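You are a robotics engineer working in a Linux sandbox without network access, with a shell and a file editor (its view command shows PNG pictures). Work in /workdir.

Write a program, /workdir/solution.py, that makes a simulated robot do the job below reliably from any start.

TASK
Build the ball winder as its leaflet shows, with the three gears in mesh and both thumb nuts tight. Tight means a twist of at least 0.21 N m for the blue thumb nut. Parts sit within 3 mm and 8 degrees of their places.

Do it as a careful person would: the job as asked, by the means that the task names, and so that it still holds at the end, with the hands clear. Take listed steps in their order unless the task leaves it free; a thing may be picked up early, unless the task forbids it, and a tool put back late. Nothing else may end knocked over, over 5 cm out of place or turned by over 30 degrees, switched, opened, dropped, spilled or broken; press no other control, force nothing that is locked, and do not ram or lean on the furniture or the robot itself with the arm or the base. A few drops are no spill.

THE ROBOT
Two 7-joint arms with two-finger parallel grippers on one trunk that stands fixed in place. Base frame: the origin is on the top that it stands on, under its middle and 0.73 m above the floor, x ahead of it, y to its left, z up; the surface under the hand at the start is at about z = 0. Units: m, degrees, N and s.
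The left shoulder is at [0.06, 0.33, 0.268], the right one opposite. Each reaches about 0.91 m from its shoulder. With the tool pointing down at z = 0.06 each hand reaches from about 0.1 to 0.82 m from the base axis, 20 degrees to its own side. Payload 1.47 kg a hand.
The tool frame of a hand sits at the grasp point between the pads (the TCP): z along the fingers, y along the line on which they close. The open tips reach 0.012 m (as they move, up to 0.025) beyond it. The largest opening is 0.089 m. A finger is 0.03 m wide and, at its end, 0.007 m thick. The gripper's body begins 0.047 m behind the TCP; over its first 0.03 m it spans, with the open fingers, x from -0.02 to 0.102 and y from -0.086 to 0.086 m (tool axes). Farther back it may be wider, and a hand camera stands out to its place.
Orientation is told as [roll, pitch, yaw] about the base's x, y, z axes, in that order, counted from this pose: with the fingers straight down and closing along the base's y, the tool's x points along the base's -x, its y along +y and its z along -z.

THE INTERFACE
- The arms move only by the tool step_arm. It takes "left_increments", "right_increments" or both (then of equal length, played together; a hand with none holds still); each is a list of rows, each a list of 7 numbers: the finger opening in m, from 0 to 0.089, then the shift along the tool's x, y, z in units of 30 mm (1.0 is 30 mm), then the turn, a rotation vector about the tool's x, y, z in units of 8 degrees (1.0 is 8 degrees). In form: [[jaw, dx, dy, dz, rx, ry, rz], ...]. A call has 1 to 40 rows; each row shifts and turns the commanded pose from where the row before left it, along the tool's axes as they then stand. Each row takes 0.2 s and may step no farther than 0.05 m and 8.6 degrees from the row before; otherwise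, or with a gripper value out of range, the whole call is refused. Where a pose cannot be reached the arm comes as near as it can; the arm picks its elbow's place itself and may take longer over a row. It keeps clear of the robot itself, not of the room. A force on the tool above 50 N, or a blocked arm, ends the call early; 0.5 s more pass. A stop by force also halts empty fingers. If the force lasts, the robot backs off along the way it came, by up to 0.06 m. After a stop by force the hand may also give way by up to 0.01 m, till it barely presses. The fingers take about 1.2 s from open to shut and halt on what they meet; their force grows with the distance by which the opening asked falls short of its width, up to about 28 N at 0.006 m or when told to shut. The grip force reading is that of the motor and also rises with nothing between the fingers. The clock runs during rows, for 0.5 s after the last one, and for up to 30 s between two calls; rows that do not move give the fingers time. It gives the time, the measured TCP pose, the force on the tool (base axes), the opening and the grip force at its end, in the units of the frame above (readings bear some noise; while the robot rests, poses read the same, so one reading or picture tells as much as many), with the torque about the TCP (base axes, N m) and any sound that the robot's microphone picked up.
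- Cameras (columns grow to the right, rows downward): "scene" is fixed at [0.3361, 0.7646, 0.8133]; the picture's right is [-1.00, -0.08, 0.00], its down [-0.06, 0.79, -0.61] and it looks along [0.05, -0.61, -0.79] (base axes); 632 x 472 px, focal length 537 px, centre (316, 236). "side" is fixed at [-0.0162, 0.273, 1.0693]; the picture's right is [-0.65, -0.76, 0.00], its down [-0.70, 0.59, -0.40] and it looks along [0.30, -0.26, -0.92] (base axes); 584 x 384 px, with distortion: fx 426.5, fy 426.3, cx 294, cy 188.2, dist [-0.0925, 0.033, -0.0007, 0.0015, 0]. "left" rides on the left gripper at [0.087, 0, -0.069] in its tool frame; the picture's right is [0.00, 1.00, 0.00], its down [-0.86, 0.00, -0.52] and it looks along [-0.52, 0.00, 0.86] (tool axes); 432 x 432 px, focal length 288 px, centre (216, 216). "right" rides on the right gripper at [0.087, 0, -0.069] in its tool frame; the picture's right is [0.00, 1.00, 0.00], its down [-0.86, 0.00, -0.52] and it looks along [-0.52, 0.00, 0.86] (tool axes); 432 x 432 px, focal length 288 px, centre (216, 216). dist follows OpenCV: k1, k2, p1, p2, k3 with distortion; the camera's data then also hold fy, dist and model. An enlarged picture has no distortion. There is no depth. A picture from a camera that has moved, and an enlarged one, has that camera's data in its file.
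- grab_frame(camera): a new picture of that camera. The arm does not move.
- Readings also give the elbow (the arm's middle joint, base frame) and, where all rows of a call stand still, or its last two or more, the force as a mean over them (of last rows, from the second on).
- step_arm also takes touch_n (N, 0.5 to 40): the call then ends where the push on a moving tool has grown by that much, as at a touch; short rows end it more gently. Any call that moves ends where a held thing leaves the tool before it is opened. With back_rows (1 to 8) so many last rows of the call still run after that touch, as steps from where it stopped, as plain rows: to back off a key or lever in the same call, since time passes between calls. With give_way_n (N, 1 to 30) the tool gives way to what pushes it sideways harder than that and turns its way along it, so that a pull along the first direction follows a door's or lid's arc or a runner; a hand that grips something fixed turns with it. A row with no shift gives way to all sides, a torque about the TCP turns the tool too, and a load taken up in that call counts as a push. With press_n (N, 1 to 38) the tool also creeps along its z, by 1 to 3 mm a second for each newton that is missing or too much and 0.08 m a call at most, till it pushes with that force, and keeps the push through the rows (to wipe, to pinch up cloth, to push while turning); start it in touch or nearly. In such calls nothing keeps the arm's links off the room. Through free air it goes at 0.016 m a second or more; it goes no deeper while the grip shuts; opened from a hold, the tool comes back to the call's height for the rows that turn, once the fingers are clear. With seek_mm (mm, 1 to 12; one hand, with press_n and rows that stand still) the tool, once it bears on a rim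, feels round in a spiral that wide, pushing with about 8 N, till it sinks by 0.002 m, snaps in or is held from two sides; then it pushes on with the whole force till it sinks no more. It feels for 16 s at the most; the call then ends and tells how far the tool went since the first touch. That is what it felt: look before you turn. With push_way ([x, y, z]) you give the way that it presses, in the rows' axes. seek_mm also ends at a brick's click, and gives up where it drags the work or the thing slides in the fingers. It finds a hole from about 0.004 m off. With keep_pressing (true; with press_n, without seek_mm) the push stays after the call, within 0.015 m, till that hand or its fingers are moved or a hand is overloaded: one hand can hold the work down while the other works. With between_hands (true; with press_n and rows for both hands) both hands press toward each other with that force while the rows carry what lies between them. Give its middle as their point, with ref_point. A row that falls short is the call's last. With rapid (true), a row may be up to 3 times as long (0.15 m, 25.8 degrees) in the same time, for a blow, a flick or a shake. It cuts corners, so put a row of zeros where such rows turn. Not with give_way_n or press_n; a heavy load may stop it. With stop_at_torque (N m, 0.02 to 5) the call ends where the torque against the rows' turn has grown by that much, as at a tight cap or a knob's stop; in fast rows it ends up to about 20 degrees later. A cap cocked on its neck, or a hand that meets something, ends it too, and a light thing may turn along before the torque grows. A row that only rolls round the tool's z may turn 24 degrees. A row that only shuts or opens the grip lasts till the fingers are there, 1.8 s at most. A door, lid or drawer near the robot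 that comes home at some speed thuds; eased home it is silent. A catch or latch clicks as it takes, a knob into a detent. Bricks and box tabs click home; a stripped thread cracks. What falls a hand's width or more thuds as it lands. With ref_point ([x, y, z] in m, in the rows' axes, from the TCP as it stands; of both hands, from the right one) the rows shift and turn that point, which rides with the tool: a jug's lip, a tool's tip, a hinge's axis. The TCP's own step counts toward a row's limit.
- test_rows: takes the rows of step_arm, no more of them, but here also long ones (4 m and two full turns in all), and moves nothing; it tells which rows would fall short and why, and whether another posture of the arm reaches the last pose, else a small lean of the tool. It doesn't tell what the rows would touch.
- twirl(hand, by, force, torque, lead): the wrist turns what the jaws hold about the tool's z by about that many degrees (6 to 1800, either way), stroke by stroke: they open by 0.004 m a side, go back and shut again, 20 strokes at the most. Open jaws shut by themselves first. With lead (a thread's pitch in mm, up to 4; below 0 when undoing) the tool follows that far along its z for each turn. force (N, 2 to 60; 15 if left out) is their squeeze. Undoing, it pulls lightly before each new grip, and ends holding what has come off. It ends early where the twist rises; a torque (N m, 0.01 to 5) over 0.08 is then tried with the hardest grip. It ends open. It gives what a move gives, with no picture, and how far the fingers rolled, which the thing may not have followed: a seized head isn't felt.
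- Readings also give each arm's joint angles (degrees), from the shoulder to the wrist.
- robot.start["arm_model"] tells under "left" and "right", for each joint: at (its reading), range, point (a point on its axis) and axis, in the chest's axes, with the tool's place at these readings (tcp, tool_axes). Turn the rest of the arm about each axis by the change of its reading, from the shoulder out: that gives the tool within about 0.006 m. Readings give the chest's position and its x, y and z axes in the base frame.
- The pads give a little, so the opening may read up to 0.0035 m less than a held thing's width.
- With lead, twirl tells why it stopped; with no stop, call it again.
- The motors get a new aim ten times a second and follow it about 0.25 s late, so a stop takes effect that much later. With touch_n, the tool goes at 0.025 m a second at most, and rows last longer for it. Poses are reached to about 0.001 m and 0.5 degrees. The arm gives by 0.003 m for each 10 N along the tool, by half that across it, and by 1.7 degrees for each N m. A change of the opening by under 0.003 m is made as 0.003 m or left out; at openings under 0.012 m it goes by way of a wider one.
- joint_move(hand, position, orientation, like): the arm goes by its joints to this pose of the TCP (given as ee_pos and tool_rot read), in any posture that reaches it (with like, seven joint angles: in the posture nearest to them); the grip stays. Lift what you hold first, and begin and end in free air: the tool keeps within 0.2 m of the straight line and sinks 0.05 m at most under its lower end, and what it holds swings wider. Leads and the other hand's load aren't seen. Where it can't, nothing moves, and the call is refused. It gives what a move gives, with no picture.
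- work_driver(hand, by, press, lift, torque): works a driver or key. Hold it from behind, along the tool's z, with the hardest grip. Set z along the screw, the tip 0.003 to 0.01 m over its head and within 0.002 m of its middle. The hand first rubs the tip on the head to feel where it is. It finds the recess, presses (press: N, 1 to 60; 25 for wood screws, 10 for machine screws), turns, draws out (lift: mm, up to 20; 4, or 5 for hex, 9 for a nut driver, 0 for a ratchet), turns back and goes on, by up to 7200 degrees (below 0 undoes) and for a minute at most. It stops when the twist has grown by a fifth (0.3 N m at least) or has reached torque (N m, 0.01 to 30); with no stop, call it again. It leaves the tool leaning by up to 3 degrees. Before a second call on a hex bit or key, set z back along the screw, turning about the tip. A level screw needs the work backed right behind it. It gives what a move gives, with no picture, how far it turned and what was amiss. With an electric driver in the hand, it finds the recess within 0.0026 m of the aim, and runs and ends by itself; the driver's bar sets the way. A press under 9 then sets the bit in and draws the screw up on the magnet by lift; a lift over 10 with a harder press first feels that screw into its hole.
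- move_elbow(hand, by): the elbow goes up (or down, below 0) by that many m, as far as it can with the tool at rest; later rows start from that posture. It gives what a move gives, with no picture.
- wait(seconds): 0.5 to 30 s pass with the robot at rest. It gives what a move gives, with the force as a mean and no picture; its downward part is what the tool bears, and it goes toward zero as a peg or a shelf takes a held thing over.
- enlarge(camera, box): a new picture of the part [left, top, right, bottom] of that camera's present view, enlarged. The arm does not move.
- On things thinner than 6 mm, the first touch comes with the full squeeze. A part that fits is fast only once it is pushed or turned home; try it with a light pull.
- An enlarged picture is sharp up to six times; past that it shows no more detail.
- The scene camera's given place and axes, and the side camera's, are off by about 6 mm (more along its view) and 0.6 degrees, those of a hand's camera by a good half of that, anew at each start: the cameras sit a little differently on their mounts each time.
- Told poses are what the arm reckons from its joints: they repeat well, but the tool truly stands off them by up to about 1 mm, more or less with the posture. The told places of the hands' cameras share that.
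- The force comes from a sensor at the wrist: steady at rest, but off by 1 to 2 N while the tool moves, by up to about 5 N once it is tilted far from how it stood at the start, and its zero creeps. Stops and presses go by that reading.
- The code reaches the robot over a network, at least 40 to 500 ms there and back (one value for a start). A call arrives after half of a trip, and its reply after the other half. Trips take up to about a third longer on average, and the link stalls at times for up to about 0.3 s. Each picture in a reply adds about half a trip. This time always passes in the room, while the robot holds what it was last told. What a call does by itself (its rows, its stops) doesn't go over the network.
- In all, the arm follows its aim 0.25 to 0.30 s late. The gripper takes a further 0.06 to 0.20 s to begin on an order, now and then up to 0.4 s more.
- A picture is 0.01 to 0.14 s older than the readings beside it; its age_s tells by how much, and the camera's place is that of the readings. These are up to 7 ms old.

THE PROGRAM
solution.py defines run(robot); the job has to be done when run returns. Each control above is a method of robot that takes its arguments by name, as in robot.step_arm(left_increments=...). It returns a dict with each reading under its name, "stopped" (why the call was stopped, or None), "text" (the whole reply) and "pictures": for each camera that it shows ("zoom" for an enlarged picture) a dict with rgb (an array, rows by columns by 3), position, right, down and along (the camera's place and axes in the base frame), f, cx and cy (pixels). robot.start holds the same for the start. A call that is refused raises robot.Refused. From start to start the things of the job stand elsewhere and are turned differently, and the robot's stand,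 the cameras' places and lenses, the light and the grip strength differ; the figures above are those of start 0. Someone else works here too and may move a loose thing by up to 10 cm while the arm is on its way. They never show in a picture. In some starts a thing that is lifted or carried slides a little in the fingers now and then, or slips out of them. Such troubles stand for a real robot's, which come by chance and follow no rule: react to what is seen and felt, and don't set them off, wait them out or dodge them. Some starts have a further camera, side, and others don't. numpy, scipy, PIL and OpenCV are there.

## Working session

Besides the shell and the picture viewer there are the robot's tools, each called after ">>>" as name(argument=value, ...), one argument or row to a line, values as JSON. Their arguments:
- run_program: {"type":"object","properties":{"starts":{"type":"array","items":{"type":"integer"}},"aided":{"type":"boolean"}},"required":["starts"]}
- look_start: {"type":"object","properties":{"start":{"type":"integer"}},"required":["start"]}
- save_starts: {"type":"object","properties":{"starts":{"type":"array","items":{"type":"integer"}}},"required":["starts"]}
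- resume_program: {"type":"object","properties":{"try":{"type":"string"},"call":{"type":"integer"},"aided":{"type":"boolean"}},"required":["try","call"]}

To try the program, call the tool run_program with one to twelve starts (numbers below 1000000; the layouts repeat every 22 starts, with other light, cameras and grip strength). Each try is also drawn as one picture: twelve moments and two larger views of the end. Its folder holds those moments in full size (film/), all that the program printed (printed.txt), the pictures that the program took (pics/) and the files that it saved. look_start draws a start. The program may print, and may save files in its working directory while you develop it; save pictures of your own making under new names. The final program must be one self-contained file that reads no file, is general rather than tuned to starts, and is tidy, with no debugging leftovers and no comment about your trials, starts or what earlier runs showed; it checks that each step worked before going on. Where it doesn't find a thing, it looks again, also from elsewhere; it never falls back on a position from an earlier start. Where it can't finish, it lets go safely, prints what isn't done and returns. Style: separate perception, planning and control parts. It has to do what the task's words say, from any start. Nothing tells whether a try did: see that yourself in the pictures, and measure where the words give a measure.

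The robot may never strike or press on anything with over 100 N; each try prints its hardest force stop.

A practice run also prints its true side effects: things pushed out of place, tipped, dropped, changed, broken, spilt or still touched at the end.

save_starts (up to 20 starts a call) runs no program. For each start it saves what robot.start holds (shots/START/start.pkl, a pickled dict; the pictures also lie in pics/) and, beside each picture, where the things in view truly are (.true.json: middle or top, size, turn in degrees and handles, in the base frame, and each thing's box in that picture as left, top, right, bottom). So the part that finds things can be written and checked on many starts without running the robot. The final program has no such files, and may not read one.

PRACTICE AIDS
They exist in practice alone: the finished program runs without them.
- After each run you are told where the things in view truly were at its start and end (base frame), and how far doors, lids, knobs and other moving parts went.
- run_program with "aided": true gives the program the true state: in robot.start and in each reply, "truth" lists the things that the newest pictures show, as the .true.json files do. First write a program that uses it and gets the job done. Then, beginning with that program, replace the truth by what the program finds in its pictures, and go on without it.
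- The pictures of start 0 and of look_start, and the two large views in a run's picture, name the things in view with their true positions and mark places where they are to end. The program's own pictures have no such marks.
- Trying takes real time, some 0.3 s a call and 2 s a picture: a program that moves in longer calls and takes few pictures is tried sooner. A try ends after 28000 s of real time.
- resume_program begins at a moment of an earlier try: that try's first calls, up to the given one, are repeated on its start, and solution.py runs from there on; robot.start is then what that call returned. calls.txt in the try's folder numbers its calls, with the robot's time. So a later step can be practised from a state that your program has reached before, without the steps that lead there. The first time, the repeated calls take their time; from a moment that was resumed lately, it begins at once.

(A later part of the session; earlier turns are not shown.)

```bash
cd /workdir/dev; cat src/56_grips.py
```

```text
SAFE_LEVEL = 0.16       # the hands and their loads travel above this
JAW_PLAY = 10 * MM      # how much wider than a part the fingers stand as they come and go
MOST_LEAN = 66.0        # how far the fingers may lean from straight down at a part
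LEAST_GAP = 0.9 * MM    # between a hand and anything that it passes
EASY, NEVER = 5.0, float("inf")     # costs of a hand's pose


def jaw_cloud(opening):
    return hand_cloud(int(round(opening / MM)))


@functools.cache
def part_points(kind):
    return surface_points(kind.shape.solids, 5 * MM)


def loaded_cloud(kind, in_hand, width):
    return Cloud(np.vstack([jaw_cloud(width).fine, apply(in_hand, part_points(kind))]))


def centred(in_hand):
    """A part's pose in the tool's frame, with its axis put midway between the pads."""
    axis = in_hand[:3, 2]
    return make_pose(in_hand[:3, 3] * [1, 0, 1], swing(axis, axis * [1, 0, 1]) @ in_hand[:3, :3])


@dataclass(eq=False)
class Grip:
    """A way to hold a part: the tool's pose in the part's frame, and the turns about z that suit it."""
    tool: np.ndarray
    width: float
    azimuths: list
    cost: float

    def at(self, azimuth):
        return make_pose(matrix=turn(EZ, azimuth)) @ self.tool


def pad_contact(in_part, hold):
    """How many mm of the part's axis, within a hold, lie between the pads."""
    axis = apply(inverse(in_part), np.outer(np.arange(hold.bottom, hold.top, 0.5), EZ) * MM)
    depth = tip_reach(hold.width * MM) - axis[:, 2]
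    return 0.5 * np.sum((np.abs(axis[:, 0]) < 14 * MM) & (depth > 0) & (depth < 39 * MM))


def tool_poses_on(hold, pitch, inset):
    """Tool poses, in the part's frame, that lay the pads across a hold at this pitch to its axis.

    With no inset the axis runs through the pads' middle line.  Otherwise it passes that far inside
    their leading corner, for a low part, or (below zero) their other corner, for one that lies.
    """
    if abs(pitch) > 90:
        upended = turned(np.eye(4), turn(EY, 180), (hold.bottom + hold.top) / 2 * MM * EZ)
        return [upended @ tool for tool in tool_poses_on(hold, wrap(pitch + 180), inset)]
    matrix = tool_down(0, pitch)
    leading = np.array([np.sign(-matrix[2, 0]) * 16 * MM, 0, tip_reach((hold.width - 3) * MM)])
    corner = leading * [np.sign(inset), 1, 1]
    crossing = corner - abs(inset or 8) * MM * np.sign(corner)
    overhang = 20 if abs(pitch) > 70 or inset < 0 else 0
    return [make_pose([-matrix[0] @ crossing, 0, lowest * MM - matrix[2] @ leading], matrix)
            for lowest in np.arange(hold.bottom + 1.5 - overhang, hold.top - 4, 2 if inset < 0 else 4)]


@functools.cache
def grips_for(kind, pitch, lying, fine):
    """The best few grips on a kind of part with the fingers at this pitch to its axis; or, if fine, all."""
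    sole = slab((-500, 500), (-500, 500), (-100, kind.body.low[2] / MM))
    insets = [0] + [7, 5, 3.5] * (20 < abs(pitch) < 160) + [-6, -4.5, -3.5] * (lying and 20 < abs(pitch) < 160)
    grips = []
    for hold, inset in itertools.product([hold for hold in kind.holds if fine or not hold.spare], insets):
        own = Obstacles(kind.blocks + [sole] * (inset < 0 and abs(pitch) < MOST_LEAN))
        width, found = hold.width * MM, []
        for tool in tool_poses_on(hold, pitch, inset):
            length = pad_contact(tool, hold)
            cost = min(abs(pitch) / 40, 2) ** 1.5 + 3 * max(0, 1 - length / 18) ** 2 + abs(inset and 2 / inset)
            grip = Grip(tool, width, [], cost + hold.cost)
            if length >= min(6, 0.6 * (hold.top - hold.bottom)):
                for azimuth in hold.azimuths if kind.period else hold.azimuths[:1]:
                    if min(own.clearance(jaw_cloud(width + play), grip.at(azimuth), 3 * MM)
                           for play in (4 * MM, JAW_PLAY)) > LEAST_GAP:
                        grip.azimuths += [azimuth] if kind.period else range(0, 360, 5 if fine else 15)
            found += [grip] * bool(grip.azimuths)
        grips += sorted(found, key=lambda g: g.cost)[:None if fine else 2 if inset else 3]
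    return grips


def grips_between(kind, tilt, new_tilt, steepest, fine):
    """The grips that can take a part from one tilt to another, the firmest and most upright first."""
    pitches = [pitch for pitch in range(-165, 181, 15) if abs(pitch) <= steepest
               and max(abs(abs(pitch) - tilt), abs(abs(pitch) - new_tilt)) < MOST_LEAN]
    grips = [grip for pitch in pitches for grip in grips_for(kind, pitch, max(tilt, new_tilt) > 60, fine)]
    return sorted(grips, key=lambda grip: grip.cost)


def between(poses, step=10 * MM):
    """The poses along straight lines through some poses of one orientation."""
    line = [poses[0]]
    for a, b in zip(poses, poses[1:]):
        count = int(distance(a[:3, 3], b[:3, 3]) / step) + 1
        line += [shifted(a, (b - a)[:3, 3] * k / count) for k in range(1, count + 1)]
    return line


def aloft(space, tool, cloud):
    """The pose above this one from which a hand can travel; it shuns tall things nearby."""
    tool = shifted(tool, max(0, SAFE_LEVEL - apply(tool, cloud.coarse)[:, 2].min()) * EZ)
    for _ in range(8):
        if space.obstacles.clearance(cloud, tool) >= 18 * MM:
            break
        steps = [shifted(tool, way * MM) for way in (15 * EZ, 8 * EX, -8 * EX, 8 * EY, -8 * EY)]
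        tool = max(steps, key=lambda pose: space.obstacles.clearance(cloud, pose, 18 * MM))
    return tool


@dataclass
class Visit:
    """How a hand comes down to where it grips or lets go, and how it leaves."""
    posture: np.ndarray     # at the start of the way in
    high: np.ndarray
    near: np.ndarray
    contact: np.ndarray
    lift: np.ndarray
    part_pose: np.ndarray


class Site:
    """Where a part is taken up or set down; it may have any of several poses there.

    With the part the hand comes or goes along the lift, and without it along its fingers.
    """

    def __init__(self, space, kind, poses, lift, taking):
        self.space, self.kind, self.poses, self.lift, self.taking = space, kind, poses, lift, taking
        self._costs = {}

    @staticmethod
    def _key(tool, width):
        return width, *np.round(tool[:3, :3].ravel() * 7), *np.round(tool[:3, 3] / MM)

    def _cost(self, tool, width):
        key = self._key(tool, width)
        if key not in self._costs:
            self._costs[key] = self._rate(tool, width)
        return self._costs[key]

    def _rate(self, tool, width):
        """What it costs in comfort of the arm, room round the hand, lean, and the camera's view."""
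        lean, obstacles = angle_between(tool[:3, 2], -EZ), self.space.obstacles
        if lean > MOST_LEAN or self.space.bars(tool) or any(
                obstacles.clearance(jaw_cloud(opening), tool, 2 * MM) < LEAST_GAP
                for opening in (width - MM, width + JAW_PLAY)):
            return NEVER
        gap = obstacles.clearance(jaw_cloud(width + JAW_PLAY), shifted(tool, 9 * MM * EZ), 10 * MM)
        sight = apply(tool, np.linspace(CAMERA_IN_TOOL[:3, 3], 0, 8))
        blind = self.space.things.distances(np.vstack([sight[:-2], sight + self.lift])).min() < 4 * MM
        glance = max(0, angle_between(tool[:3, :3] @ CAMERA_IN_TOOL[:3, 2], -EZ) - 35) * (not self.taking)
        return (min(self.space.postures(tool, step=5)[1], default=NEVER) + 3 * (1 - gap / (10 * MM)) ** 2
                + (lean / 50) ** 2 + (2 if self.taking else 5) * blind + min(glance / 20, 1.6) ** 2)

    def ranked(self, in_part, width):
        costs = [self._cost(pose @ in_part, width) for pose in self.poses]
        return [(costs[i], self.poses[i]) for i in np.argsort(costs) if costs[i] < NEVER]

    def estimate(self, in_part, width):
        return min((cost for cost, _ in self.ranked(in_part, width)), default=NEVER)

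    def visit(self, in_part, width):
        """The easiest clear way in and out, or None."""
        for _, pose in self.ranked(in_part, width)[:6]:
            if visit := self._visit(pose, in_part, width):
                return visit
            self._costs[self._key(pose @ in_part, width)] = NEVER
        return None

    def _visit(self, pose, in_part, width):
        space, contact = self.space, pose @ in_part
        empty, loaded = jaw_cloud(width + JAW_PLAY), loaded_cloud(self.kind, inverse(in_part), width)
        withdrawn, lifted = withdrawal(self.kind, pose, contact, width), shifted(contact, self.lift)
        empty_way = [contact, withdrawn, aloft(space, withdrawn, empty)]
        loaded_way = [contact, lifted, aloft(space, lifted, loaded)]
        own = Obstacles([block.at(pose) for block in self.kind.blocks])
        checks = [(space.obstacles, empty, empty_way), (space.obstacles, jaw_cloud(width), loaded_way),
                  (space.things, loaded, loaded_way[1:]), (own, empty, empty_way[0 if self.taking else 1:])]
        if any(things.clearance(cloud, between(way), 2 * MM) < 0.9 * LEAST_GAP for things, cloud, way in checks):
            return None
        for joints in space.postures(contact)[0][:40:4]:
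            bare = space.follow(joints, between(empty_way, 40 * MM)[1:])
            laden = bare is not None and space.follow(joints, between(loaded_way, 40 * MM)[1:], loaded)
            if bare is not None and laden is not None:
                path, (_, near, high) = (bare, empty_way) if self.taking else (laden, loaded_way)
                return Visit(path[-1], high, near, contact, self.lift, pose)
        return None


def pick_site(space, part):
    """The site of a part as it rests: it is lifted off the ground, or drawn along its axis off a pin."""
    things = space.things
    sunk = -things.distances(part.outline, slice(len(GROUND_BLOCKS))).min()
    pose, lift = shifted(part.pose, np.clip(sunk, 0, 3 * MM) * EZ), 30 * MM * EZ
    if part.tilt < 35 and things.distances(apply(pose, np.outer([3, 8, 13], EZ) * MM)).min() < -MM:
        lifts = [height * MM * pose[:3, 2] for height in range(30, 80, 10)]
        points = apply(pose, part_points(part.kind))
        lift = next((way for way in lifts if things.distances(points + way).min() > 6 * MM), lifts[-1])
    return Site(space, part.kind, [pose], lift, True)


def withdrawal(kind, pose, contact, width):
    """The tool drawn back along its fingers till their tips are clear of a part."""
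    points = apply(inverse(contact) @ pose, part_points(kind))
    ahead = points[np.abs(points[:, 0]) < 22 * MM, 2].min()
    return contact @ make_pose(-np.clip(tip_reach(width) + 10 * MM - ahead, 20 * MM, 75 * MM) * EZ)


@dataclass
class Seat:
    """Where a part goes: poses that are all as good, and how far above them it meets its pin or hole."""
    poses: list
    entry: float
    axis: np.ndarray

    @property
    def tilt(self):
        return angle_between(self.poses[0][:3, 2], EZ)

    def site(self, space, kind):
        return Site(space, kind, self.poses, self.axis * (self.entry + 12 * MM), False)


def resting_seat(kind, spot, tilt, toward=0.0):
    """A seat on bare ground, with the part's axis tilted this much toward a heading."""
    poses = []
    for spin in range(0, 360, 90 if tilt and kind.period and not kind.teeth else 15):
        matrix = turn(EZ, toward) @ turn(EY, tilt) @ turn(EZ, spin)
        offset = np.append((matrix @ kind.shape.middle)[:2], (kind.shape.corners @ matrix[2]).min())
        poses.append(make_pose(spot - offset, matrix))
    return Seat(poses, 15 * MM, EZ)


def resting_seats(kind, spots, tilt):
    return [resting_seat(kind, spot, tilt, toward)
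            for spot in spots for toward in (range(0, 360, 45) if tilt else [0])]


def standing_seats(kind, spots):
    """Seats from which a part ends up standing: upright, leaning, or leaning just clear of the mat."""
    foot = kind.shape.corners[kind.shape.corners[:, 2] < MM, 0].max()
    lean = min(np.degrees(np.arctan2(foot, kind.shape.middle[2])) / 2, 18)
    return [seat for tilt, fall in ((0, 0), (lean, 0), (lean, 12 * MM)) if kind.stands
            for seat in resting_seats(kind, [spot + fall * EZ for spot in spots], tilt)]


def seat_as_held(kind, spot, in_hand, width):
    """A seat on bare ground for a part in whatever way it hangs from upright fingers."""
    poses, points = [], loaded_cloud(kind, in_hand, width).fine
    for yaw in range(0, 360, 30):
        tool = tool_down(yaw)
        poses.append(make_pose(spot + (2 * MM - (points @ tool[2]).min()) * EZ, tool) @ centred(in_hand))
    return Seat(poses, 15 * MM, EZ)


def free_spots(bench, part, count=3):
    """Places on the mat with room to set a part down and take it up again, the best first."""
    grid = np.array(list(itertools.product(np.arange(-0.1, 0.15, 0.02), np.arange(-0.36, 0.37, 0.02), [0])))
    spots = apply(bench.base, grid) * [1, 1, 0] + MAT_LEVEL * EZ
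    things = Obstacles(bench.blocks(part)[len(GROUND_BLOCKS):])
    room = np.min([things.distances(spots + height * EZ).min(1) for height in (0.01, 0.05, 0.1)], axis=0)
    merit = (np.minimum(room, 0.06 + part.kind.shape.reach) - 0.08 * np.abs(spots[:, 0] - 0.36)
             - 0.015 * np.linalg.norm(spots - part.middle, axis=1))
    merit[room < part.kind.shape.reach + 8 * MM] = -NEVER
    chosen = []
    while len(chosen) < count and merit.max() > -NEVER:
        chosen.append(spots[merit.argmax()])
        merit[np.linalg.norm(spots - chosen[-1], axis=1) < 0.09] = -NEVER
    return chosen


@dataclass
class Transfer:
    """A part, the hand and grip that take it, and the seat that they take it to."""
    part: Part
    hand: str
    in_part: np.ndarray
    width: float
    pick: Visit
    seat: Seat
    cost: float


class Errand:
    """Plans the moves of one part from where it lies, given each hand's space.

    Ways to take the part up that cost more than the limit are left out.  A fine search tries
    many more grips, for a part that is hemmed in.
    """

    def __init__(self, spaces, part):
        self.spaces, self.part, self.limit, self.fine = spaces, part, NEVER, False
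        self.picks = {hand: pick_site(space, part) for hand, space in spaces.items()}
        self._takes = {}

    def takes(self, grip, hand):
        """The azimuths at which a hand may take the part up with a grip, and what each costs."""
        costs = {azimuth: self.picks[hand].estimate(grip.at(azimuth), grip.width)
                 for azimuth in self._takes.get((grip, hand), grip.azimuths)}
        self._takes[grip, hand] = {azimuth: cost for azimuth, cost in costs.items() if cost < NEVER}
        return self._takes[grip, hand]

    def to(self, seat, steepest=180):
        """The best transfer straight to a seat, or None."""
        kind, best = self.part.kind, None
        places = {hand: seat.site(space, kind) for hand, space in self.spaces.items()}
        grips = grips_between(kind, self.part.tilt, seat.tilt, steepest, self.fine)
        for grip, hand in itertools.product(grips, HANDS):
            if best and best.cost < grip.cost + 3 and hand == HANDS[0]:
                break
            options = [(cost + grip.cost + places[hand].estimate(grip.at(azimuth), grip.width), azimuth)
                       for azimuth, cost in self.takes(grip, hand).items() if cost < self.limit]
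            for cost, azimuth in sorted(options)[:5]:
                if cost >= (best.cost if best else NEVER):
                    break
                visit = self.picks[hand].visit(grip.at(azimuth), grip.width)
                if visit and places[hand].visit(grip.at(azimuth), grip.width):
                    best = Transfer(self.part, hand, grip.at(azimuth), grip.width, visit, seat, cost)
        return best

    def to_stand(self, spots):
        """A transfer that leaves the part standing at one of the spots, or None."""
        return next(filter(None, map(self.to, standing_seats(self.part.kind, spots))), None)

    def by_way_of(self, spots, seat, steepest):
        """The first transfer of a way to a seat that leads over one of the spots, or None."""
        def leads_on(pose):
            return Errand(self.spaces, Part(kind, pose)).to(seat, steepest)

        kind = self.part.kind
        footings = [spot for spot in spots if kind.stands and leads_on(resting_seat(kind, spot, 0).poses[0])]
        if transfer := self.to_stand(footings):
            return transfer
        for tilt in sorted(kind.lies, key=lambda tilt: abs(tilt - self.part.tilt)):
            for transfer in itertools.islice(filter(None, map(self.to, resting_seats(kind, spots, tilt))), 8):
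                pose = transfer.seat.poses[0]
                if leads_on(pose) or Errand(self.spaces, Part(kind, pose)).to_stand(footings[:1]):
                    return transfer
        return None


def camera_over(target, reach, yaw, tilt):
    """The tool's pose with its camera this far from a target, tilted this much from straight down."""
    matrix = tool_down(yaw, 31.2 - tilt)
    camera = make_pose(matrix=matrix) @ CAMERA_IN_TOOL
    return make_pose(target - reach * camera[:3, 2] - camera[:3, 3], matrix)


def viewpoints(space, joints, cloud, target, size, seen_from=()):
    """Postures at travelling height that show a target well from a new side, the best first."""
    options = []
    for tilt, yaw in itertools.product((15, 32, 48), range(-180, 180, 30)):
        tools = (camera_over(target, reach, yaw, tilt) for reach in np.arange(0.18, 0.5, 0.015))
        tool = next((t for t in tools if apply(t, cloud.coarse)[:, 2].min() > SAFE_LEVEL), None)
        if tool is not None and space.obstacles.clearance(cloud, tool) > 15 * MM:
            postures, costs = space.postures(tool, joints, step=5)
            if len(postures):
                eye = (tool @ CAMERA_IN_TOOL)[:3, 3]
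                hidden = max(0, -space.sight_gap(postures[0], eye, target, size)) / (3 * MM)
                alike = sum(max(0, 55 - angle_between(eye - target, other - target)) / 10 for other in seen_from)
                options.append((costs[0] + abs(tilt - 36) / 20 + hidden + alike, postures[0]))
    return [posture for _, posture in sorted(options, key=lambda option: option[0])]
```

```bash
cd /workdir/dev; cat src/74_handle.py
```

```text
THREAD_PITCH = 1.25     # mm
TIGHT = 0.3             # N m; well over the 0.21 that is asked for
STUCK = 7.0             # N; far more than any one part weighs


def paces(*stretches):
    """Row lengths for stretches of (length, longest row), at most 40 in all."""
    steps = []
    for length, pace in stretches:
        if length > 0.05 * MM:
            count = int(np.ceil(length / pace))
            steps += [length / count] * count
    return steps[:40]


def close_on(hand, transfer):
    """From the high pose of a transfer: close in on its part, measure it once more and grip it."""
    part, visit = transfer.part, transfer.pick
    kind, views = part.kind, part.views
    part.views, part.doubtful = [], True
    hand.glide(visit.near)
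    if not remeasure(hand, part, views + [hand.close_up(part.outline)]):
        raise Trouble(f"the {kind.name} does not lie as it did")
    contact = part.pose @ transfer.in_part
    near = contact @ inverse(visit.contact) @ visit.near
    hand.glide(near)
    way = (contact - hand.aim)[:3, 3]
    hand.feel(way, paces((np.linalg.norm(way), 4 * MM)), 6)
    arrived = hand.miss(contact) < 2.5 * MM
    if arrived:
        hand.set_jaw(SHUT)
    note('gripped', kind.name, arrived, 'opening %.1f of %.1f' % (hand.opening / MM, transfer.width / MM), fmt(inverse(hand.tool) @ part.pose), 'F', hand.force)  #DBG
    if not (arrived and -4.5 * MM < hand.opening - transfer.width < 2 * MM):
        hand.set_jaw(transfer.width + JAW_PLAY)
        hand.glide(near)
        raise Trouble(f"the fingers did not close on the {kind.name}")


def take(hand, transfer):
    """From the high pose of a transfer: grip its part and lift it to travelling height."""
    part, kind = transfer.part, transfer.part.kind
    with hand.venture(transfer.pick.contact):
        close_on(hand, transfer)
    if part.outline[:, 2].min() > hand.bench.ground(part.middle) + 5 * MM and kind is WASHER:
        hand.bench.perches.append(slab((-9, 9), (-9, 9), (-8, 0)).at(part.pose))
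    part.state = "held"
    hand.load = Load(part, centred(inverse(hand.tool) @ part.pose), transfer.width)
    if kind is NUT and hand.bench.over_axle(part.middle):
        unscrew(hand)
    lift(hand, transfer.pick.lift, np.linalg.norm(transfer.pick.lift))
    measure_load(hand)
    hand.rise()


def lift(hand, direction, height):
    """Draw the load away from where it stands, or let go of it if it holds fast there."""
    if height > MM and hand.feel(direction, paces((height, 5 * MM)), STUCK):
        part = hand.load.part
        note('LIFT stopped', hand.force, hand.rig.readings['stopped'])  #DBG
        let_go(hand, hand.held, "loose")
        raise Trouble(f"the {part.kind.name} holds fast")


def carry_to(hand, seat):
    """Bring the load to a little way above a seat.  Returns the pose that it is to have there."""
    visit = hand.visit(seat)
    if visit is None:
        raise Trouble(f"there is no way to set the {hand.load.part.kind.name} down as it is held")
    with hand.venture(visit.contact):
        hand.travel(visit.posture)
        hand.glide(visit.near)
    return visit.part_pose


def aim_at(hand, step, pose):
    """Where the load has to go, as the hand's camera sees it from here, given about where that is."""
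    bench, kind = hand.bench, step.kind
    motion = sight_base(hand, pose[:3, 3])
    mate, near = step.mate(bench), hand.aim
    if mate:
        aside = near @ make_pose([-kind.shape.high[0] * bool(step.host), 0, 0])
        if hand.space().obstacles.clearance(hand.cloud, between([near, aside])) > 3 * MM:
            hand.glide(aside)
        seen = sight_mate(hand, mate, motion)
        motion = seen if step.host else motion
        pose = nearest(step.seat(bench).poses, pose)
        hand.glide(near)
    if not measure_load(hand):
        hand.rise()
        if not measure_load(hand):
            raise Trouble(f"the camera does not show how the {kind.name} is held")
        hand.glide(near)
    goal = motion @ pose
    if not kind.period:
        goal = make_pose(goal[:3, 3], swing(hand.held[:3, 2], goal[:3, 2]) @ hand.held[:3, :3])
    return goal


def height_over(hand, goal):
    return float((hand.held - goal)[:3, 3] @ goal[:3, 2])


def slide_on(hand, goal, entry, home, seek):
    """Set the load on its pin or into its hole and slide it down.  Returns whether it got to a height."""
    axis, part = goal[:3, 2], hand.load.part
    hand.glide(shifted(goal, (entry + 3 * MM) * axis) @ inverse(hand.load.in_hand), 0.04)
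    note('lined up', fmt(inverse(goal) @ hand.held), 'F', hand.force)  #DBG
    rest = hand.force  #DBG
    beyond_seat = 0 if part.kind is WASHER else 2 * MM
    hand.feel(-axis, paces((6 * MM, MM), (entry - 7 * MM, 3 * MM), (4 * MM + beyond_seat, MM)), 6)
    note('slid', fmt(inverse(goal) @ hand.held), 'dF', hand.force - rest, (hand.rig.readings['stopped'] or '')[:18])  #DBG
    if height_over(hand, goal) > home:
        hand.press(-axis, 8, seek_mm=seek)
        note('sought', fmt(inverse(goal) @ hand.held), 'dF', hand.force - rest, (hand.rig.readings['stopped'] or '')[:18])  #DBG
    if home < height_over(hand, goal) < entry - 4.5 * MM:
        hand.press(-axis, 20)
        note('pushed', fmt(inverse(goal) @ hand.held), 'dF', hand.force - rest, (hand.rig.readings['stopped'] or '')[:18])  #DBG
    measure_load(hand)
    note('   left', fmt(inverse(goal) @ hand.held))  #DBG
    return height_over(hand, goal) < home + 0.7 * MM


def true_up(hand, step):
    """Swing the load round its axle, with what it sits on, till they face the way that the leaflet shows."""
    bench = hand.bench
    pointer = hand.held if step.kind.period else step.mate(bench).pose
    degrees = wrap(FACING - heading((inverse(bench.base) @ pointer)[:3, 0]))
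    note('off by %.1f' % degrees)  #DBG
    if abs(degrees) > 1:
        matrix, pivot = turn(EZ, degrees), apply(bench.base, np.array(step.axle) * MM)
        hand.step(hand.line_to(turned(hand.aim, matrix, pivot), 0.01, 10), touch_n=15)
        note('   swung', hand.force, hand.rig.readings['stopped'])  #DBG
        for part in bench.in_state("fitted"):
            if distance(part.pose[:2, 3], pivot[:2]) < 45 * MM:
                part.pose = turned(part.pose, matrix, pivot)


def let_go(hand, pose, state):
    """Open the fingers, with the part at this pose, and draw them back and up."""
    load, tool = hand.load, hand.aim
    hand.set_jaw(load.width + JAW_PLAY)
    hand.load, load.part.pose, load.part.state = None, pose, state
    hand.glide(withdrawal(load.part.kind, pose, tool, load.width), 0.06, 4 * MM)
    hand.rise()


def screw_down(hand, goal):
    """Turn a nut that stands on its thread till it is tight.  Returns whether it got so."""
    load, axis = hand.load, goal[:3, 2]
    for _ in range(7):
        hand.jaw = load.width + JAW_PLAY
        stopped = hand.move("twirl", None, hand=hand.name, by=900, lead=THREAD_PITCH, torque=TIGHT)
        height = height_over(hand, goal)
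        note('twirl', fmt(inverse(goal) @ hand.held), stopped)  #DBG
        if stopped and "torque asked" in stopped:
            return True
        if stopped and "nothing" in stopped or height < -3 * MM:
            break
        upright = make_pose(goal[:3, 3] + max(height, 0) * axis, swing(hand.held[:3, 2], axis) @ hand.held[:3, :3])
        hand.glide(upright @ inverse(load.in_hand), 0.02)
    return False


def unscrew(hand):
    """Undo the nut between the fingers till it has come off its thread."""
    load = hand.load
    for _ in range(5):
        hand.jaw = load.width + JAW_PLAY
        stopped = hand.move("twirl", None, hand=hand.name, by=-900, lead=-THREAD_PITCH, torque=3 * TIGHT)
        note('untwirl', fmt(hand.held), stopped)  #DBG
        if stopped and "come off" in stopped:
            hand.jaw = SHUT
            return
    let_go(hand, hand.held, "loose")
    raise Trouble("the thumb nut does not come off")


def set_in(hand, step):
    """Carry the load to its seat, fit it there and let go."""
    part, kind = hand.load.part, step.kind
    for seek in (2, 3, 4):
        seat = step.seat(hand.bench)
        pose = carry_to(hand, seat)
        goal = aim_at(hand, step, pose)
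        if slide_on(hand, goal, seat.entry, step.home * MM, seek):
            if step.axle:
                true_up(hand, step)
            done = kind is not NUT or screw_down(hand, goal)
            pose = nearest(step.seat(hand.bench).poses, goal)
            let_go(hand, shifted(pose, -step.fall * MM * seat.axis), "fitted")
            if done and check_seated(hand, part, step):
                return
            hand.bench.lose(part, part.middle)
            raise Dropped(f"the {kind.name} does not sit right")
        lift(hand, seat.axis, seat.entry + 12 * MM - height_over(hand, goal))
        hand.rise()
    raise Trouble(f"the {kind.name} does not go on")


def set_down(hand, seat):
    """Lay the load down on the ground at a seat."""
    part, pose = hand.load.part, carry_to(hand, seat)
    measure_load(hand)
    hand.glide(shifted(pose, 8 * MM * EZ) @ inverse(hand.load.in_hand), 0.05)
    fall = apply(pose, part.kind.shape.corners)[:, 2].min() - MAT_LEVEL
    hand.feel(-EZ, paces((fall + 12 * MM, MM)), 3)
    note('set down', part.kind.name, fmt(pose), fmt(hand.held), hand.rig.readings['stopped'])  #DBG
    let_go(hand, make_pose([*hand.held[:2, 3], pose[2, 3] - fall], pose[:3, :3]), "loose")
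```

```bash
cd /workdir/dev; cat src/80_job.py
```

```text
# =============================================================================
# JOB
# =============================================================================

class Job:
    """Works through the leaflet."""
    PATIENCE = 12       # attempts at one step

    def __init__(self, robot):
        self.rig = Rig(robot)
        self.bench, self.hands = self.rig.bench, self.rig.hands

    def free_hand(self, name):
        """The hand of this name, with the other one out of its way."""
        self.hands[name].other.park()
        return self.hands[name]

    def hand_near(self, place):
        return self.free_hand("left" if place[1] > 0 else "right")

    def get_ready(self):
        for hand in self.hands.values():
            hand.park()
        views = []
        for name in HANDS:
            hand = self.free_hand(name)
            views += find_bearings(hand) + survey(hand)
        self.bench.base = hand.optics.base
        self.bench.take_stock(views)
        for kind, s, al in LOG: note('stock', kind.name, '%.2f' % s.score, fmt(s.pose), al)  #DBG
        for kind in self.bench.missing():
            self.search(kind, views)

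    # ---- parts that are not where they were

    def outlooks(self, kind):
        """More and more pictures: first round where a part of this kind was last, then all over the bench."""
        place = self.bench.traces.get(kind)
        if place is not None:
            place = np.append(place[:2], MAT_LEVEL)
            hand = self.hand_near(place)
            yield look_around(hand, place, 0.03, 3, close=False)
            for angle in range(0, 360, 120):
                aside = place + turn(EZ, angle) @ EX * 0.11
                yield look_around(hand, aside, 0.03, 2, close=False)
        for shift in ((0, 0), (-0.06, -0.09), (0.05, 0.09)):
            for name in HANDS:
                yield survey(self.free_hand(name), shift)

    def search(self, kind, views=()):
        """Look for a missing part till it is found.  Returns whether it was."""
        note('search', kind.name)  #DBG
        views, mirages = list(views), []
        for more in itertools.chain([[]], self.outlooks(kind)):
            views += more
            for sighting in self.bench.candidates(kind, views)[:2] if len(views) > 1 else ():
                part = Part(kind, sighting.pose)
                note('   candidate %.2f' % sighting.score, fmt(part.pose))  #DBG
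                if sighting.score > 0.15 and all(distance(part.middle, place) > 0.02 for place in mirages):
                    if study(self.hand_near(part.middle), part):
                        self.bench.add(part)
                        return True
                    mirages.append(part.middle)
        return False

    def still_there(self, hand, part):
        """From above a part, check on it and on its neighbours.  Returns whether the plan for it holds."""
        bench, wide = self.bench, hand.picture()
        gone = [other for other in bench.in_state("loose")
                if distance(other.middle, part.middle) < 0.18 and bench.gone_from(wide, other)]
        if not gone:
            views = [hand.close_up(part.outline)] if wide.inside(wide.project(part.outline)).all() else []
            doubtful = part.doubtful or part.tilt > 2 and not part.views
            before, part.doubtful = part.pose, False
            if not doubtful and not views:
                return True
            if not doubtful and remeasure(hand, part, part.views + views):
                part.views = part.views[-3:] + views
                return distance(before[:3, 3], part.pose[:3, 3]) < 5 * MM
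            if study(hand, part, views):
                return False
        for other in gone or [part]:
            note('gone', other.kind.name, fmt(other.pose)); show(wide, [other.piece], 'gone')  #DBG
            bench.lose(other, other.middle)
        for other in gone:
            self.search(other.kind)
        return False

    # ---- one step

    def plan(self, step):
        """The best transfer of a part to the step's seat or, failing that, toward it."""
        bench, seat = self.bench, step.seat(self.bench)
        steepest = 0 if step.kind is NUT else 180
        errands = [Errand({name: hand.space(part) for name, hand in self.hands.items()}, part)
                   for part in bench.of_kind(step.kind, "loose")]
        for limit, fine in ((EASY, False), (NEVER, False), (NEVER, True)):
            for errand in errands:
                errand.limit, errand.fine = limit, fine
            transfers = [transfer for errand in errands if (transfer := errand.to(seat, steepest))]
            if transfers:
                return min(transfers, key=lambda transfer: transfer.cost), True
            for errand in errands:
                if transfer := errand.by_way_of(free_spots(bench, errand.part), seat, steepest):
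                    return transfer, False
        for part in (errand.part for errand in errands):
            if not study(self.hand_near(part.middle), part):
                bench.lose(part, part.middle)
        for hand in self.hands.values():
            hand.barred.clear()
        raise Trouble(f"there is no way to take the {step.kind.name}")

    def attempt(self, step):
        """Get on with a step.  Returns whether it is done."""
        if self.bench.in_state("held"):
            raise Trouble("a hand is not free")
        if not self.bench.of_kind(step.kind, "loose") and not self.search(step.kind):
            raise Impasse(f"the {step.kind.name} is nowhere to be seen")
        transfer, direct = self.plan(step)
        hand = self.free_hand(transfer.hand)
        note('plan', step.title, hand.name, 'direct' if direct else 'STAGED', 'cost %.1f' % transfer.cost, fmt(transfer.in_part))  #DBG
        with hand.venture(transfer.pick.contact):
            hand.travel(transfer.pick.posture)
        hand.set_jaw(transfer.width + JAW_PLAY)
        if not self.still_there(hand, transfer.part):
            return False
        take(hand, transfer)
        if direct:
            set_in(hand, step)
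        else:
            set_down(hand, transfer.seat)
        return direct

    def lay_aside(self, hand):
        """Put down what a hand holds, in a free spot."""
        load = hand.load
        kind, spots = load.part.kind, free_spots(self.bench, load.part, 6)
        seats = (standing_seats(kind, spots[:3])
                 + [seat for tilt in kind.lies for seat in resting_seats(kind, spots[:3], tilt)]
                 + [seat_as_held(kind, spot, load.in_hand, load.width) for spot in spots])
        seat = next(filter(hand.visit, seats), None)
        if seat is None:
            raise Trouble(f"there is no room to put the {kind.name} down")
        set_down(hand, seat)

    def recover(self):
        """Leave both hands empty and up in the air."""
        for hand in self.hands.values():
            for attempt in range(4):
                try:
                    if attempt % 2:
                        hand.step_aside()
                    hand.rise()
                    if hand.load:
                        self.lay_aside(hand)
                    break
                except Trouble as trouble:
                    note('RECOVER', trouble)  #DBG
                    continue

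    def fell_into_place(self, step):
        """After a part was lost over its seat, look whether it is on it.  Returns whether it sits right."""
        bench, kind = self.bench, step.kind
        seat, place = step.seat(bench), bench.traces[kind]
        if distance(place[:2], seat.poses[0][:2, 3]) > 0.06:
            return False
        hand = self.hand_near(place)
        home = shifted(seat.poses[0], -step.fall * MM * seat.axis)
        part = find_on_seat(hand, kind, Seat([home], step.entry * MM, seat.axis))
        if part is None:
            return False
        bench.add(part)
        pose = step.seated(home, part.pose)
        if pose is not None and kind is not NUT:
            part.pose, part.state = pose, "fitted"
        return part.state == "fitted"

    def carry_out(self, step):
        note('=====', step.title)  #DBG
        last = "it was not got into place"
        for _ in range(self.PATIENCE):
            try:
                if self.attempt(step):
                    return
            except Trouble as trouble:
                note('TROUBLE', trouble)  #DBG
                last = str(trouble)
                self.recover()
                if isinstance(trouble, Dropped) and self.fell_into_place(step):
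                    return
        raise Impasse(last)

    def stand_back(self):
        self.recover()
        for hand in self.hands.values():
            try:
                hand.park()
            except Trouble as trouble:
                print(f"The {hand.name} arm is not parked: {trouble}")


def run(robot):
    job, done = Job(robot), 0
    try:
        job.get_ready()
        for step in STEPS:
            job.carry_out(step)
            done += 1
        print("The ball winder is built.")
    except (Trouble, Impasse) as reason:
        print(f"Stopped: {reason}.  Not done: {', '.join(step.title for step in STEPS[done:])}.")
    job.stand_back()
```

```bash
cd /workdir/dev; cat src/30_find.py src/32_bench.py
```

```text
GOOD_SCORE, FAIR_SCORE = 0.45, 0.3


@dataclass
class Sighting:
    """A pose that explains some pictures, and how well it does, from 0 to 1."""
    pose: np.ndarray
    score: float
    support: float = 0.0        # the share of its edges that the pictures show


def resting_turns(kind, tilt):
    """Orientations in which the part may lie with its axis tilted this much."""
    headings = (0,) if tilt in (0, 180) else range(0, 360, 18 if tilt > 30 else 45)
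    if kind.teeth:
        spins = np.linspace(0, 360 / kind.teeth, 6 if tilt == 0 else 3 if tilt < 30 else 1, endpoint=False)
    else:
        spins = np.arange(0, max(kind.period, 1), 15 if tilt < 30 else 90)
    return [turn(EZ, h) @ turn(EY, tilt) @ turn(EZ, spin - h * (tilt < 30))
            for h in headings for spin in spins]


class SilhouetteSearch:
    """Slides a part's silhouette over the patches of its colour round a place in several views."""
    CELL = 1.2 * MM

    def __init__(self, kind, place, radius, views, screens, ground):
        self.shape, self.body, self.place, self.ground = kind.shape, kind.body, place, ground
        self.half = int(1.4 * kind.body.reach / self.CELL)
        self.slack = int((1.3 * radius + 0.02 + 0.6 * kind.body.reach) / self.CELL)
        steps = np.arange(-radius, radius + MM, 1.5 * MM)
        self.grid = np.array(list(itertools.product(place[0] + steps, place[1] + steps,
                                                    np.array(kind.perches) * MM)))
        self.patches = [self._patch(view, kind.colour, screens) for view in views]

    def _patch(self, view, colour, screens):
        zoom = 1 / (view.scale(self.place) * self.CELL)
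        evidence = (view.likeness(colour) - 0.5) * view.free(screens, self.ground(self.place))
        evidence = cv2.GaussianBlur(evidence, (0, 0), 0.4 / zoom)
        side = 2 * (self.half + self.slack) + 1
        corner = side // 2 - zoom * view.project(self.place)
        return view, zoom, cv2.warpAffine(evidence, np.column_stack([zoom * np.eye(2), corner]), (side, side))

    def best_pose(self, matrix):
        """The best resting pose with this orientation, and its evidence."""
        corners = (self.body.corners - self.body.middle) @ matrix.T
        feet = (self.shape.corners - self.body.middle) @ matrix.T
        feet = feet[feet[:, 2] < feet[:, 2].min() + BOARD_LEVEL]
        feet = feet[::len(feet) // 60 + 1]
        heights = (self.ground(self.grid[:, None] + feet) - feet[:, 2]).max(1)
        middles = self.grid + heights[:, None] * EZ
        reference = np.append(self.place[:2], np.median(heights))
        total = np.zeros(len(middles))
        for view, zoom, patch in self.patches:
            pixels = (view.project(reference + corners) - view.project(reference)) * zoom + self.half
            stamp = np.zeros((2 * self.half + 1,) * 2, np.uint8)
            for solid in np.split(pixels, np.cumsum([len(s) for s in self.body.solids[:-1]])):
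                paint_hull(stamp, solid)
            sums = cv2.matchTemplate(patch, stamp.astype(np.float32), cv2.TM_CCORR)
            at = (view.project(middles) - view.project(self.place)) * zoom + self.slack
            at = np.clip(at.round().astype(int), 0, 2 * self.slack)
            total += sums[at[:, 1], at[:, 0]]
        best = total.argmax()
        return make_pose(middles[best] - matrix @ self.body.middle, matrix), total[best]


def edge_support(shape, pose, views, screens):
    return Fit(shape, pose, views, spread(1, 1, 1, 1), screens).refine(0.5).support


def colour_share(kind, pose, views, screens):
    """How much of the part's silhouette has its colour, and how much of a band around it."""
    inside, around, ground = [], [], apply(pose, kind.body.corners)[:, 2].min()
    for view in views:
        free, likeness = view.free(screens, ground), view.likeness(kind.colour)
        covered = view.mask(screens_before(view, kind.shape, pose, screens), 1.5 * MM, ground + 5 * MM)
        body = view.mask([(kind.body, pose)])
        near, far = (view.mask([(kind.shape, pose)], grow) for grow in (1.5 * MM, 5 * MM))
        inside.append(likeness[body & ~covered])
        around.append(likeness[far & ~near & free])
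    return tuple(float(np.concatenate(shares + [[0]]).mean()) for shares in (inside, around))


def settle(kind, pose, views, screens, doubt, reach=3.0):
    """Fit a part to the views from a guess that is good to about reach mm, and rate the result."""
    doubt = doubt if kind.period else np.append(doubt[:5], 1e-6)
    coarse, fine = ([r for r in reaches if r <= reach] for reaches in ((5, 4, 3, 2.5, 2), (1, 1, 0.7, 0.5)))
    fit = Fit(kind.shape, pose, views, doubt, screens)
    fit.refine(*coarse, colour=kind.colour, body=kind.body)
    fit.search(np.minimum(2 * doubt, spread(1.5, 1.5, 0, 0))).refine(*fine)
    lying = abs(pose[2, 2]) < 0.5
    for slide in (0, 5, -5, 10, -10)[:5 if lying else 1] if coarse else ():
        if fit.support < 0.55:
            guess = pose @ make_pose(slide * MM * EZ)
            plain = Fit(kind.shape, guess, views, doubt, screens).refine(*coarse, *fine)
            fit = max(fit, plain, key=lambda f: f.support)
    inside, around = colour_share(kind, fit.pose, views, screens)
    return Sighting(fit.pose, float(np.sqrt(fit.support) * max(inside - around, 0)), fit.support)


def turned_to_marker(kind, pose, views, screens):
    """A gear turned by whole teeth to where the views speak most for its marker, or least against it."""
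    def evidence(teeth):
        fit = Fit(kind.marker, spun(pose, pitch * teeth), views, spread(1, 1, 1, 1), screens).refine(0.5)
        return (fit.support - 0.35) * fit.seen - 3 * MM * min(abs(teeth), 3)

    pitch = 360 / kind.teeth
    count = round(kind.period / pitch)
    return spun(pose, pitch * max(np.arange(count) - count // 2, key=evidence))


def settle_turned(kind, pose, views, screens, doubt, reach):
    """Fit a part as settle does; a gear may also have been turned by any angle."""
    found = settle(kind, pose, views, screens, doubt, reach)
    for quarter in (1, -1, 2) if kind.teeth else ():
        if found.support < 0.6:
            other = settle(kind, spun(pose, quarter * 90 / kind.teeth), views, screens, doubt, reach)
            found = max(found, other, key=lambda sighting: sighting.support)
    if kind.marker and found.score > 0:
        pose = turned_to_marker(kind, found.pose, views, screens)
        found = settle(kind, pose, views, screens, spread(1, 1, 2, 2), 0.7)
    return found


def views_of(place, views, most=4):
    """The views that show a place best, none of them hidden there."""
    def off_centre(view):
        return distance(view.project(place), view.size / 2)

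    def shows(view):
        pixel = view.project(place)
        return view.inside(pixel, 4) and not view.hidden[int(pixel[1]), int(pixel[0])]

    return sorted(filter(shows, views), key=off_centre)[:most]


def locate(kind, place, radius, views, screens, ground, tilts=None, sure=0.62):
    """The best explanation of the views by a part that rests round a place, with one of some tilts."""
    search = SilhouetteSearch(kind, place, radius, views, screens, ground)
    guesses = []
    for tilt in tilts or kind.rests:
        ranked = sorted((search.best_pose(m) for m in resting_turns(kind, tilt)), key=lambda g: -g[1])
        lead = ranked[0][0]
        axis = 0 if kind.period == 360 and not kind.teeth else 2
        rivals = [g for g in ranked if angle_between(g[0][:3, axis], lead[:3, axis]) > 70]
        guesses.append((tilt, ranked[:1] + rivals[:1]))
    most = max(family[0][1] for _, family in guesses)
    best = Sighting(guesses[0][1][0][0], 0.0)
    for tilt, family in guesses:
        doubt = spread(4, 0.5, 0.7, 10) if tilt in (0, 180) else spread(4, 4, 8, 10)
        for pose, evidence in family:
            if evidence > max(0.6 * most - 10, 0):
                found = settle(kind, pose, views, screens, doubt)
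                found.score *= 0.75 if found.pose[2, 2] < -0.5 else 1
                best = max(best, found, key=lambda sighting: sighting.score)
        if best.score > sure:
            break
    return settle_turned(kind, best.pose, views, screens, spread(1, 1, 2, 2), 0.7) if kind.marker else best


def fit_in_hand(kind, view, in_hand, depth, screens):
    """The pose of a part between the pads, or None if the view does not show it well enough.

    The pads hold it at a depth along the fingers; it may have slid and turned a little.
    """
    pads, guess = view.tool @ make_pose(depth * EZ), view.tool @ in_hand
    doubt = np.array([1 * MM, 1 * MM, 2 * MM, *np.radians([0.7, 3, 1.5 if kind.period else 0.3])])

    def fit_from(pose, slack=1):
        return Fit(kind.shape, pose, [view], slack * doubt, screens, pads, wobble=0)

    def nearby(pose):
        return fit_from(pose).search(spread(2, 3, 0, 0)).refine(1, 1, 0.7, 0.5, 0.3)

    def slid(pose):
        return nearby(fit_from(pose, 4).search(np.array([8 * MM, 0, 12 * MM, 0, 0.1, 0])).refine(2, 1.5, 1).pose)

    def tipped(angle):
        return turned(guess, turn(pads[:3, 1], angle), pads[:3, 3])

    spins = [spun(guess, a * 90 / kind.teeth) for a in (1, -1, 2)] if kind.teeth else []
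    trials = ([(nearby, pose, 0.75) for pose in (*spins, tipped(4), tipped(-4))]
              + [(slid, pose, 0.58) for pose in (guess, *spins, *map(tipped, (10, -10, 20, -20, 35, -35)))])
    best = nearby(guess)
    for method, pose, enough in trials:
        if best.support < enough:
            fit = method(pose)
            chance = 0.03 + 0.004 * angle_between(fit.pose[:3, 2], best.pose[:3, 2]) + 4 * MM / (fit.seen + MM)
            best = fit if fit.support > best.support + chance else best
    if kind is CRANK_GEAR:
        best = nearby(turned_to_marker(kind, best.pose, [view], screens))
    unscreened = Fit(kind.shape, best.pose, [view], doubt).refine(0.5)
    return best.pose if best.support > 0.4 and best.seen > 0.5 * unscreened.seen else None


class GroundMap:
    """What the views say about each spot of the bench; ground gives the level under any points."""

    def __init__(self, frame, xs, ys, cell, ground):
        self.cell = cell
        x, y = np.meshgrid(np.arange(*xs, cell), np.arange(*ys, cell), indexing="ij")
        self.points = apply(frame, np.stack([x, y, np.zeros_like(x)], -1))
        self.points[..., 2] = np.maximum(ground(self.points), MAT_LEVEL)

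    def likeness(self, material, height, views, screens=()):
        """The mean likeness at a height over the ground, less where few views see a spot, and their number."""
        total, count = np.zeros((2, *self.points.shape[:2]), np.float32)
        for view in views:
            pixels = view.project(self.points + height * EZ)
            inside, likeness = view.inside(pixels), sample(view.likeness(material), pixels)
            for level in np.unique(self.points[inside, 2]):
                free = view.free(screens, level, 2 * MM).astype(np.float32)
                seen = sample(free, pixels) * (inside & (self.points[..., 2] == level))
                total += seen * likeness
                count += seen
        return total / (count + 0.5), count

    def likely_places(self, kind, views, screens):
        """Places where the colour and size of a patch suit the part, the likeliest first."""
        height = min(kind.body.middle[2], 25 * MM)
        likeness = self.likeness(kind.colour, height, views, screens)[0]
        size = max(kind.body.high[0], 8 * MM) / self.cell
        peaks = cv2.GaussianBlur(likeness, (0, 0), 0.55 * size) - cv2.GaussianBlur(likeness, (0, 0), 1.8 * size)
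        while peaks.max() > 0.08:
            index = np.unravel_index(peaks.argmax(), peaks.shape)
            yield self.points[index] + height * EZ
            cv2.circle(peaks, (int(index[1]), int(index[0])), int(size + 6 * MM / self.cell), 0, -1)


def find_base(view):
    """The pose of the board-sized gap in the mat, or None.  The cleats hold the base with its holes to the front."""
    bench = GroundMap(np.eye(4), (0.0, 0.8), (-0.6, 0.6), 4 * MM, lambda points: BOARD_LEVEL)
    mat, seen = bench.likeness("mat", 0, [view])
    evidence = (0.5 - 1.5 * mat) * seen
    spots = np.moveaxis(np.indices((101, 101)) - 50, 0, -1) * bench.cell
    guesses = []
    for yaw in range(-90, 90, 4):
        outside = beyond(BOARD_AREA, make_pose(matrix=turn(EZ, yaw)), np.dstack([spots, 0 * spots[..., 0]]))
        stamp = (outside < 0) - 2.0 * ((outside > 10 * MM) & (outside < 35 * MM))
        sums = cv2.filter2D(evidence, -1, stamp / np.abs(stamp).sum(), borderType=cv2.BORDER_CONSTANT)
        index = np.unravel_index(sums.argmax(), sums.shape)
        guesses.append((sums[index], yaw, bench.points[index]))
    _, yaw, middle = max(guesses, key=lambda guess: guess[0])
    fit = Fit(BASE_SHAPE, make_pose(middle, turn(EZ, yaw)), [view], spread(10, 8, 0.1, 5))
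    if fit.refine(12, 10, 8, 6, 4, colour="mat").refine(3, 2, 1).support < 0.4:
        return None
    return make_pose([*fit.pose[:2, 3], BOARD_LEVEL], turn(EZ, heading(fit.pose[:3, 0])))


def calibrate(optics, views):
    """Fit the base and the camera's mount together.  Returns whether that worked."""
    random = np.random.default_rng(0)
    for attempt in range(8):
        fit = Fit(BASE_SHAPE, optics.base, views, spread(20, 3, 0.1, 5), calibrating=True)
        fit.values[6:9] = random.normal(0, 2 * MM, 3) * (attempt > 0)
        fit.refine(20, 16, 12, 10, 8, 6, 4, 3, colour="mat").refine(2, 2, 1.5, 1, 1, 0.7, 0.5, 0.5)
        if fit.support > 0.65:
            optics.mount_error, optics.base = optics.mount_error @ fit.mount_change, fit.pose
            views = [view.renewed() for view in views]
            optics.balance_on_mat(views)
            note('axles', edge_support(AXLES_SHAPE, optics.base, views, []), edge_support(AXLES_SHAPE, spun(optics.base, 180), views, []))  #DBG
            return edge_support(AXLES_SHAPE, optics.base, views, []) > 0.3
    return False


@dataclass(eq=False)
class Part:
    kind: Kind
    pose: np.ndarray
    state: str = "loose"        # or "held", "fitted", "prop"
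    views: list = field(default_factory=list)   # close-ups of it as it lies now
    doubtful: bool = False      # whether it may have moved since it was measured

    @property
    def middle(self):
        return apply(self.pose, self.kind.shape.middle)

    @property
    def tilt(self):
        return angle_between(self.pose[:3, 2], EZ)

    @property
    def outline(self):
        return apply(self.pose, self.kind.shape.corners)

    @property
    def blocks(self):
        return [block.at(self.pose, 2 * MM * (self.state == "loose")) for block in self.kind.blocks]

    @property
    def piece(self):
        return self.kind.shape, self.pose


class Bench:
    """What is known of the base and of the parts around it."""

    def __init__(self):
        self.base = None
        self.parts = []
        self.perches = []       # what parts stood on before they were taken
        self.traces = {}        # for each kind that has gone astray, where it was last

    def of_kind(self, kind, state=None):
        return [part for part in self.parts if part.kind is kind and state in (None, part.state)]

    def in_state(self, state):
        return [part for part in self.parts if part.state == state]

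    def others(self, without):
        return [part for part in self.parts if part not in without and part.state != "held"]

    def screens(self, *without):
        return ([(BASE_SHAPE, self.base), (LEAFLET_SHAPE, self.base)]
                + [part.piece for part in self.others(without)])

    def blocks(self, *without):
        if self.base is None:
            return [slab((-1000, 1000), (520 * side, 1500 * side), (0, 2000)) for side in (1, -1)]
        return ([block.at(self.base) for block in GROUND_BLOCKS + ROOM_BLOCKS + BASE_BLOCKS] + self.perches
                + [block for part in self.others(without) for block in part.blocks])

    def ground(self, points):
        """The level on which a thing would lie at each of some points."""
        level = ground_level(self.base, points)
        for gear in (part for part in self.in_state("fitted") if part.kind.teeth):
            over = np.linalg.norm(points[..., :2] - gear.pose[:2, 3], axis=-1) < 2 * MM * gear.kind.teeth
            level = np.where(over, BOARD_LEVEL + 16 * MM, level)
        return level

    def over_axle(self, point):
        local = apply(inverse(self.base), point)
        return any(distance(local[:2], np.array(axle[:2]) * MM) < 6 * MM for axle in AXLES)

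    def missing(self):
        return [kind for kind in KINDS if len(self.of_kind(kind)) < kind.count]

    def add(self, part):
        self.parts.append(part)
        if part.kind is GUIDE and part.tilt < 10 and self.ground(part.middle) < BOARD_LEVEL:
            self.parts = [other for other in self.parts if other.kind is not GUIDE_STAND]
            self.parts.append(Part(GUIDE_STAND, part.pose, "prop"))

    def lose(self, part, place):
        self.parts.remove(part)
        self.traces[part.kind] = place

    def candidates(self, kind, views):
        """Sightings of parts of a kind that are not yet known, the best first."""
        wanted, sightings = kind.count - len(self.of_kind(kind)), []
        places = GroundMap(self.base, *BENCH_AREA, 3 * MM, self.ground).likely_places(kind, views, self.screens())
        for place in itertools.islice(places, wanted + 5):
            screens = self.screens() + [(kind.shape, s.pose) for s in sightings if s.score > FAIR_SCORE]
            near = views_of(place, views)
            if len(near) >= 2:
                found = locate(kind, place, 8 * MM + 0.4 * kind.body.reach, near, screens, self.ground)
                sightings = self._distinct(kind, sightings + [found])
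            if sum(s.score > GOOD_SCORE for s in sightings) == wanted:
                break
        return sightings

    def _distinct(self, kind, sightings):
        """The best of some sightings that take up room of their own."""
        taken, kept = [part.middle for part in self.others(())], []
        for sighting in sorted(sightings, key=lambda s: -s.score):
            middle = apply(sighting.pose, kind.shape.middle)
            if all(distance(middle, other) > min(kind.shape.high[0], 12 * MM) for other in taken):
                taken.append(middle)
                kept.append(sighting)
        return kept

    def take_stock(self, views):
        """Add the parts that the views show."""
        for kind in self.missing():
            sightings = self.candidates(kind, views)
            for sighting in sightings[:kind.count - len(self.of_kind(kind))]:
                LOG.append((kind, sighting, ' '.join('%.2f' % s.score for s in sightings if s.score > 0.1)))  #DBG
                if sighting.score > FAIR_SCORE:
                    self.add(Part(kind, sighting.pose))

    def gone_from(self, view, part):
        """Whether a view shows bare ground where a part was."""
        body = view.mask([(part.kind.body, part.pose)])
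        seen = body & view.free(self.screens(part), part.outline[:, 2].min(), 2 * MM)
        if not view.inside(view.project(part.middle), 10) or seen.sum() < max(0.6 * body.sum(), 40):
            return False
        bare = np.max([view.likeness(ground)[seen] for ground in BACKDROPS[-1]], axis=0).mean()
        return bare > 0.5 and view.likeness(part.kind.colour)[seen].mean() < 0.35
```

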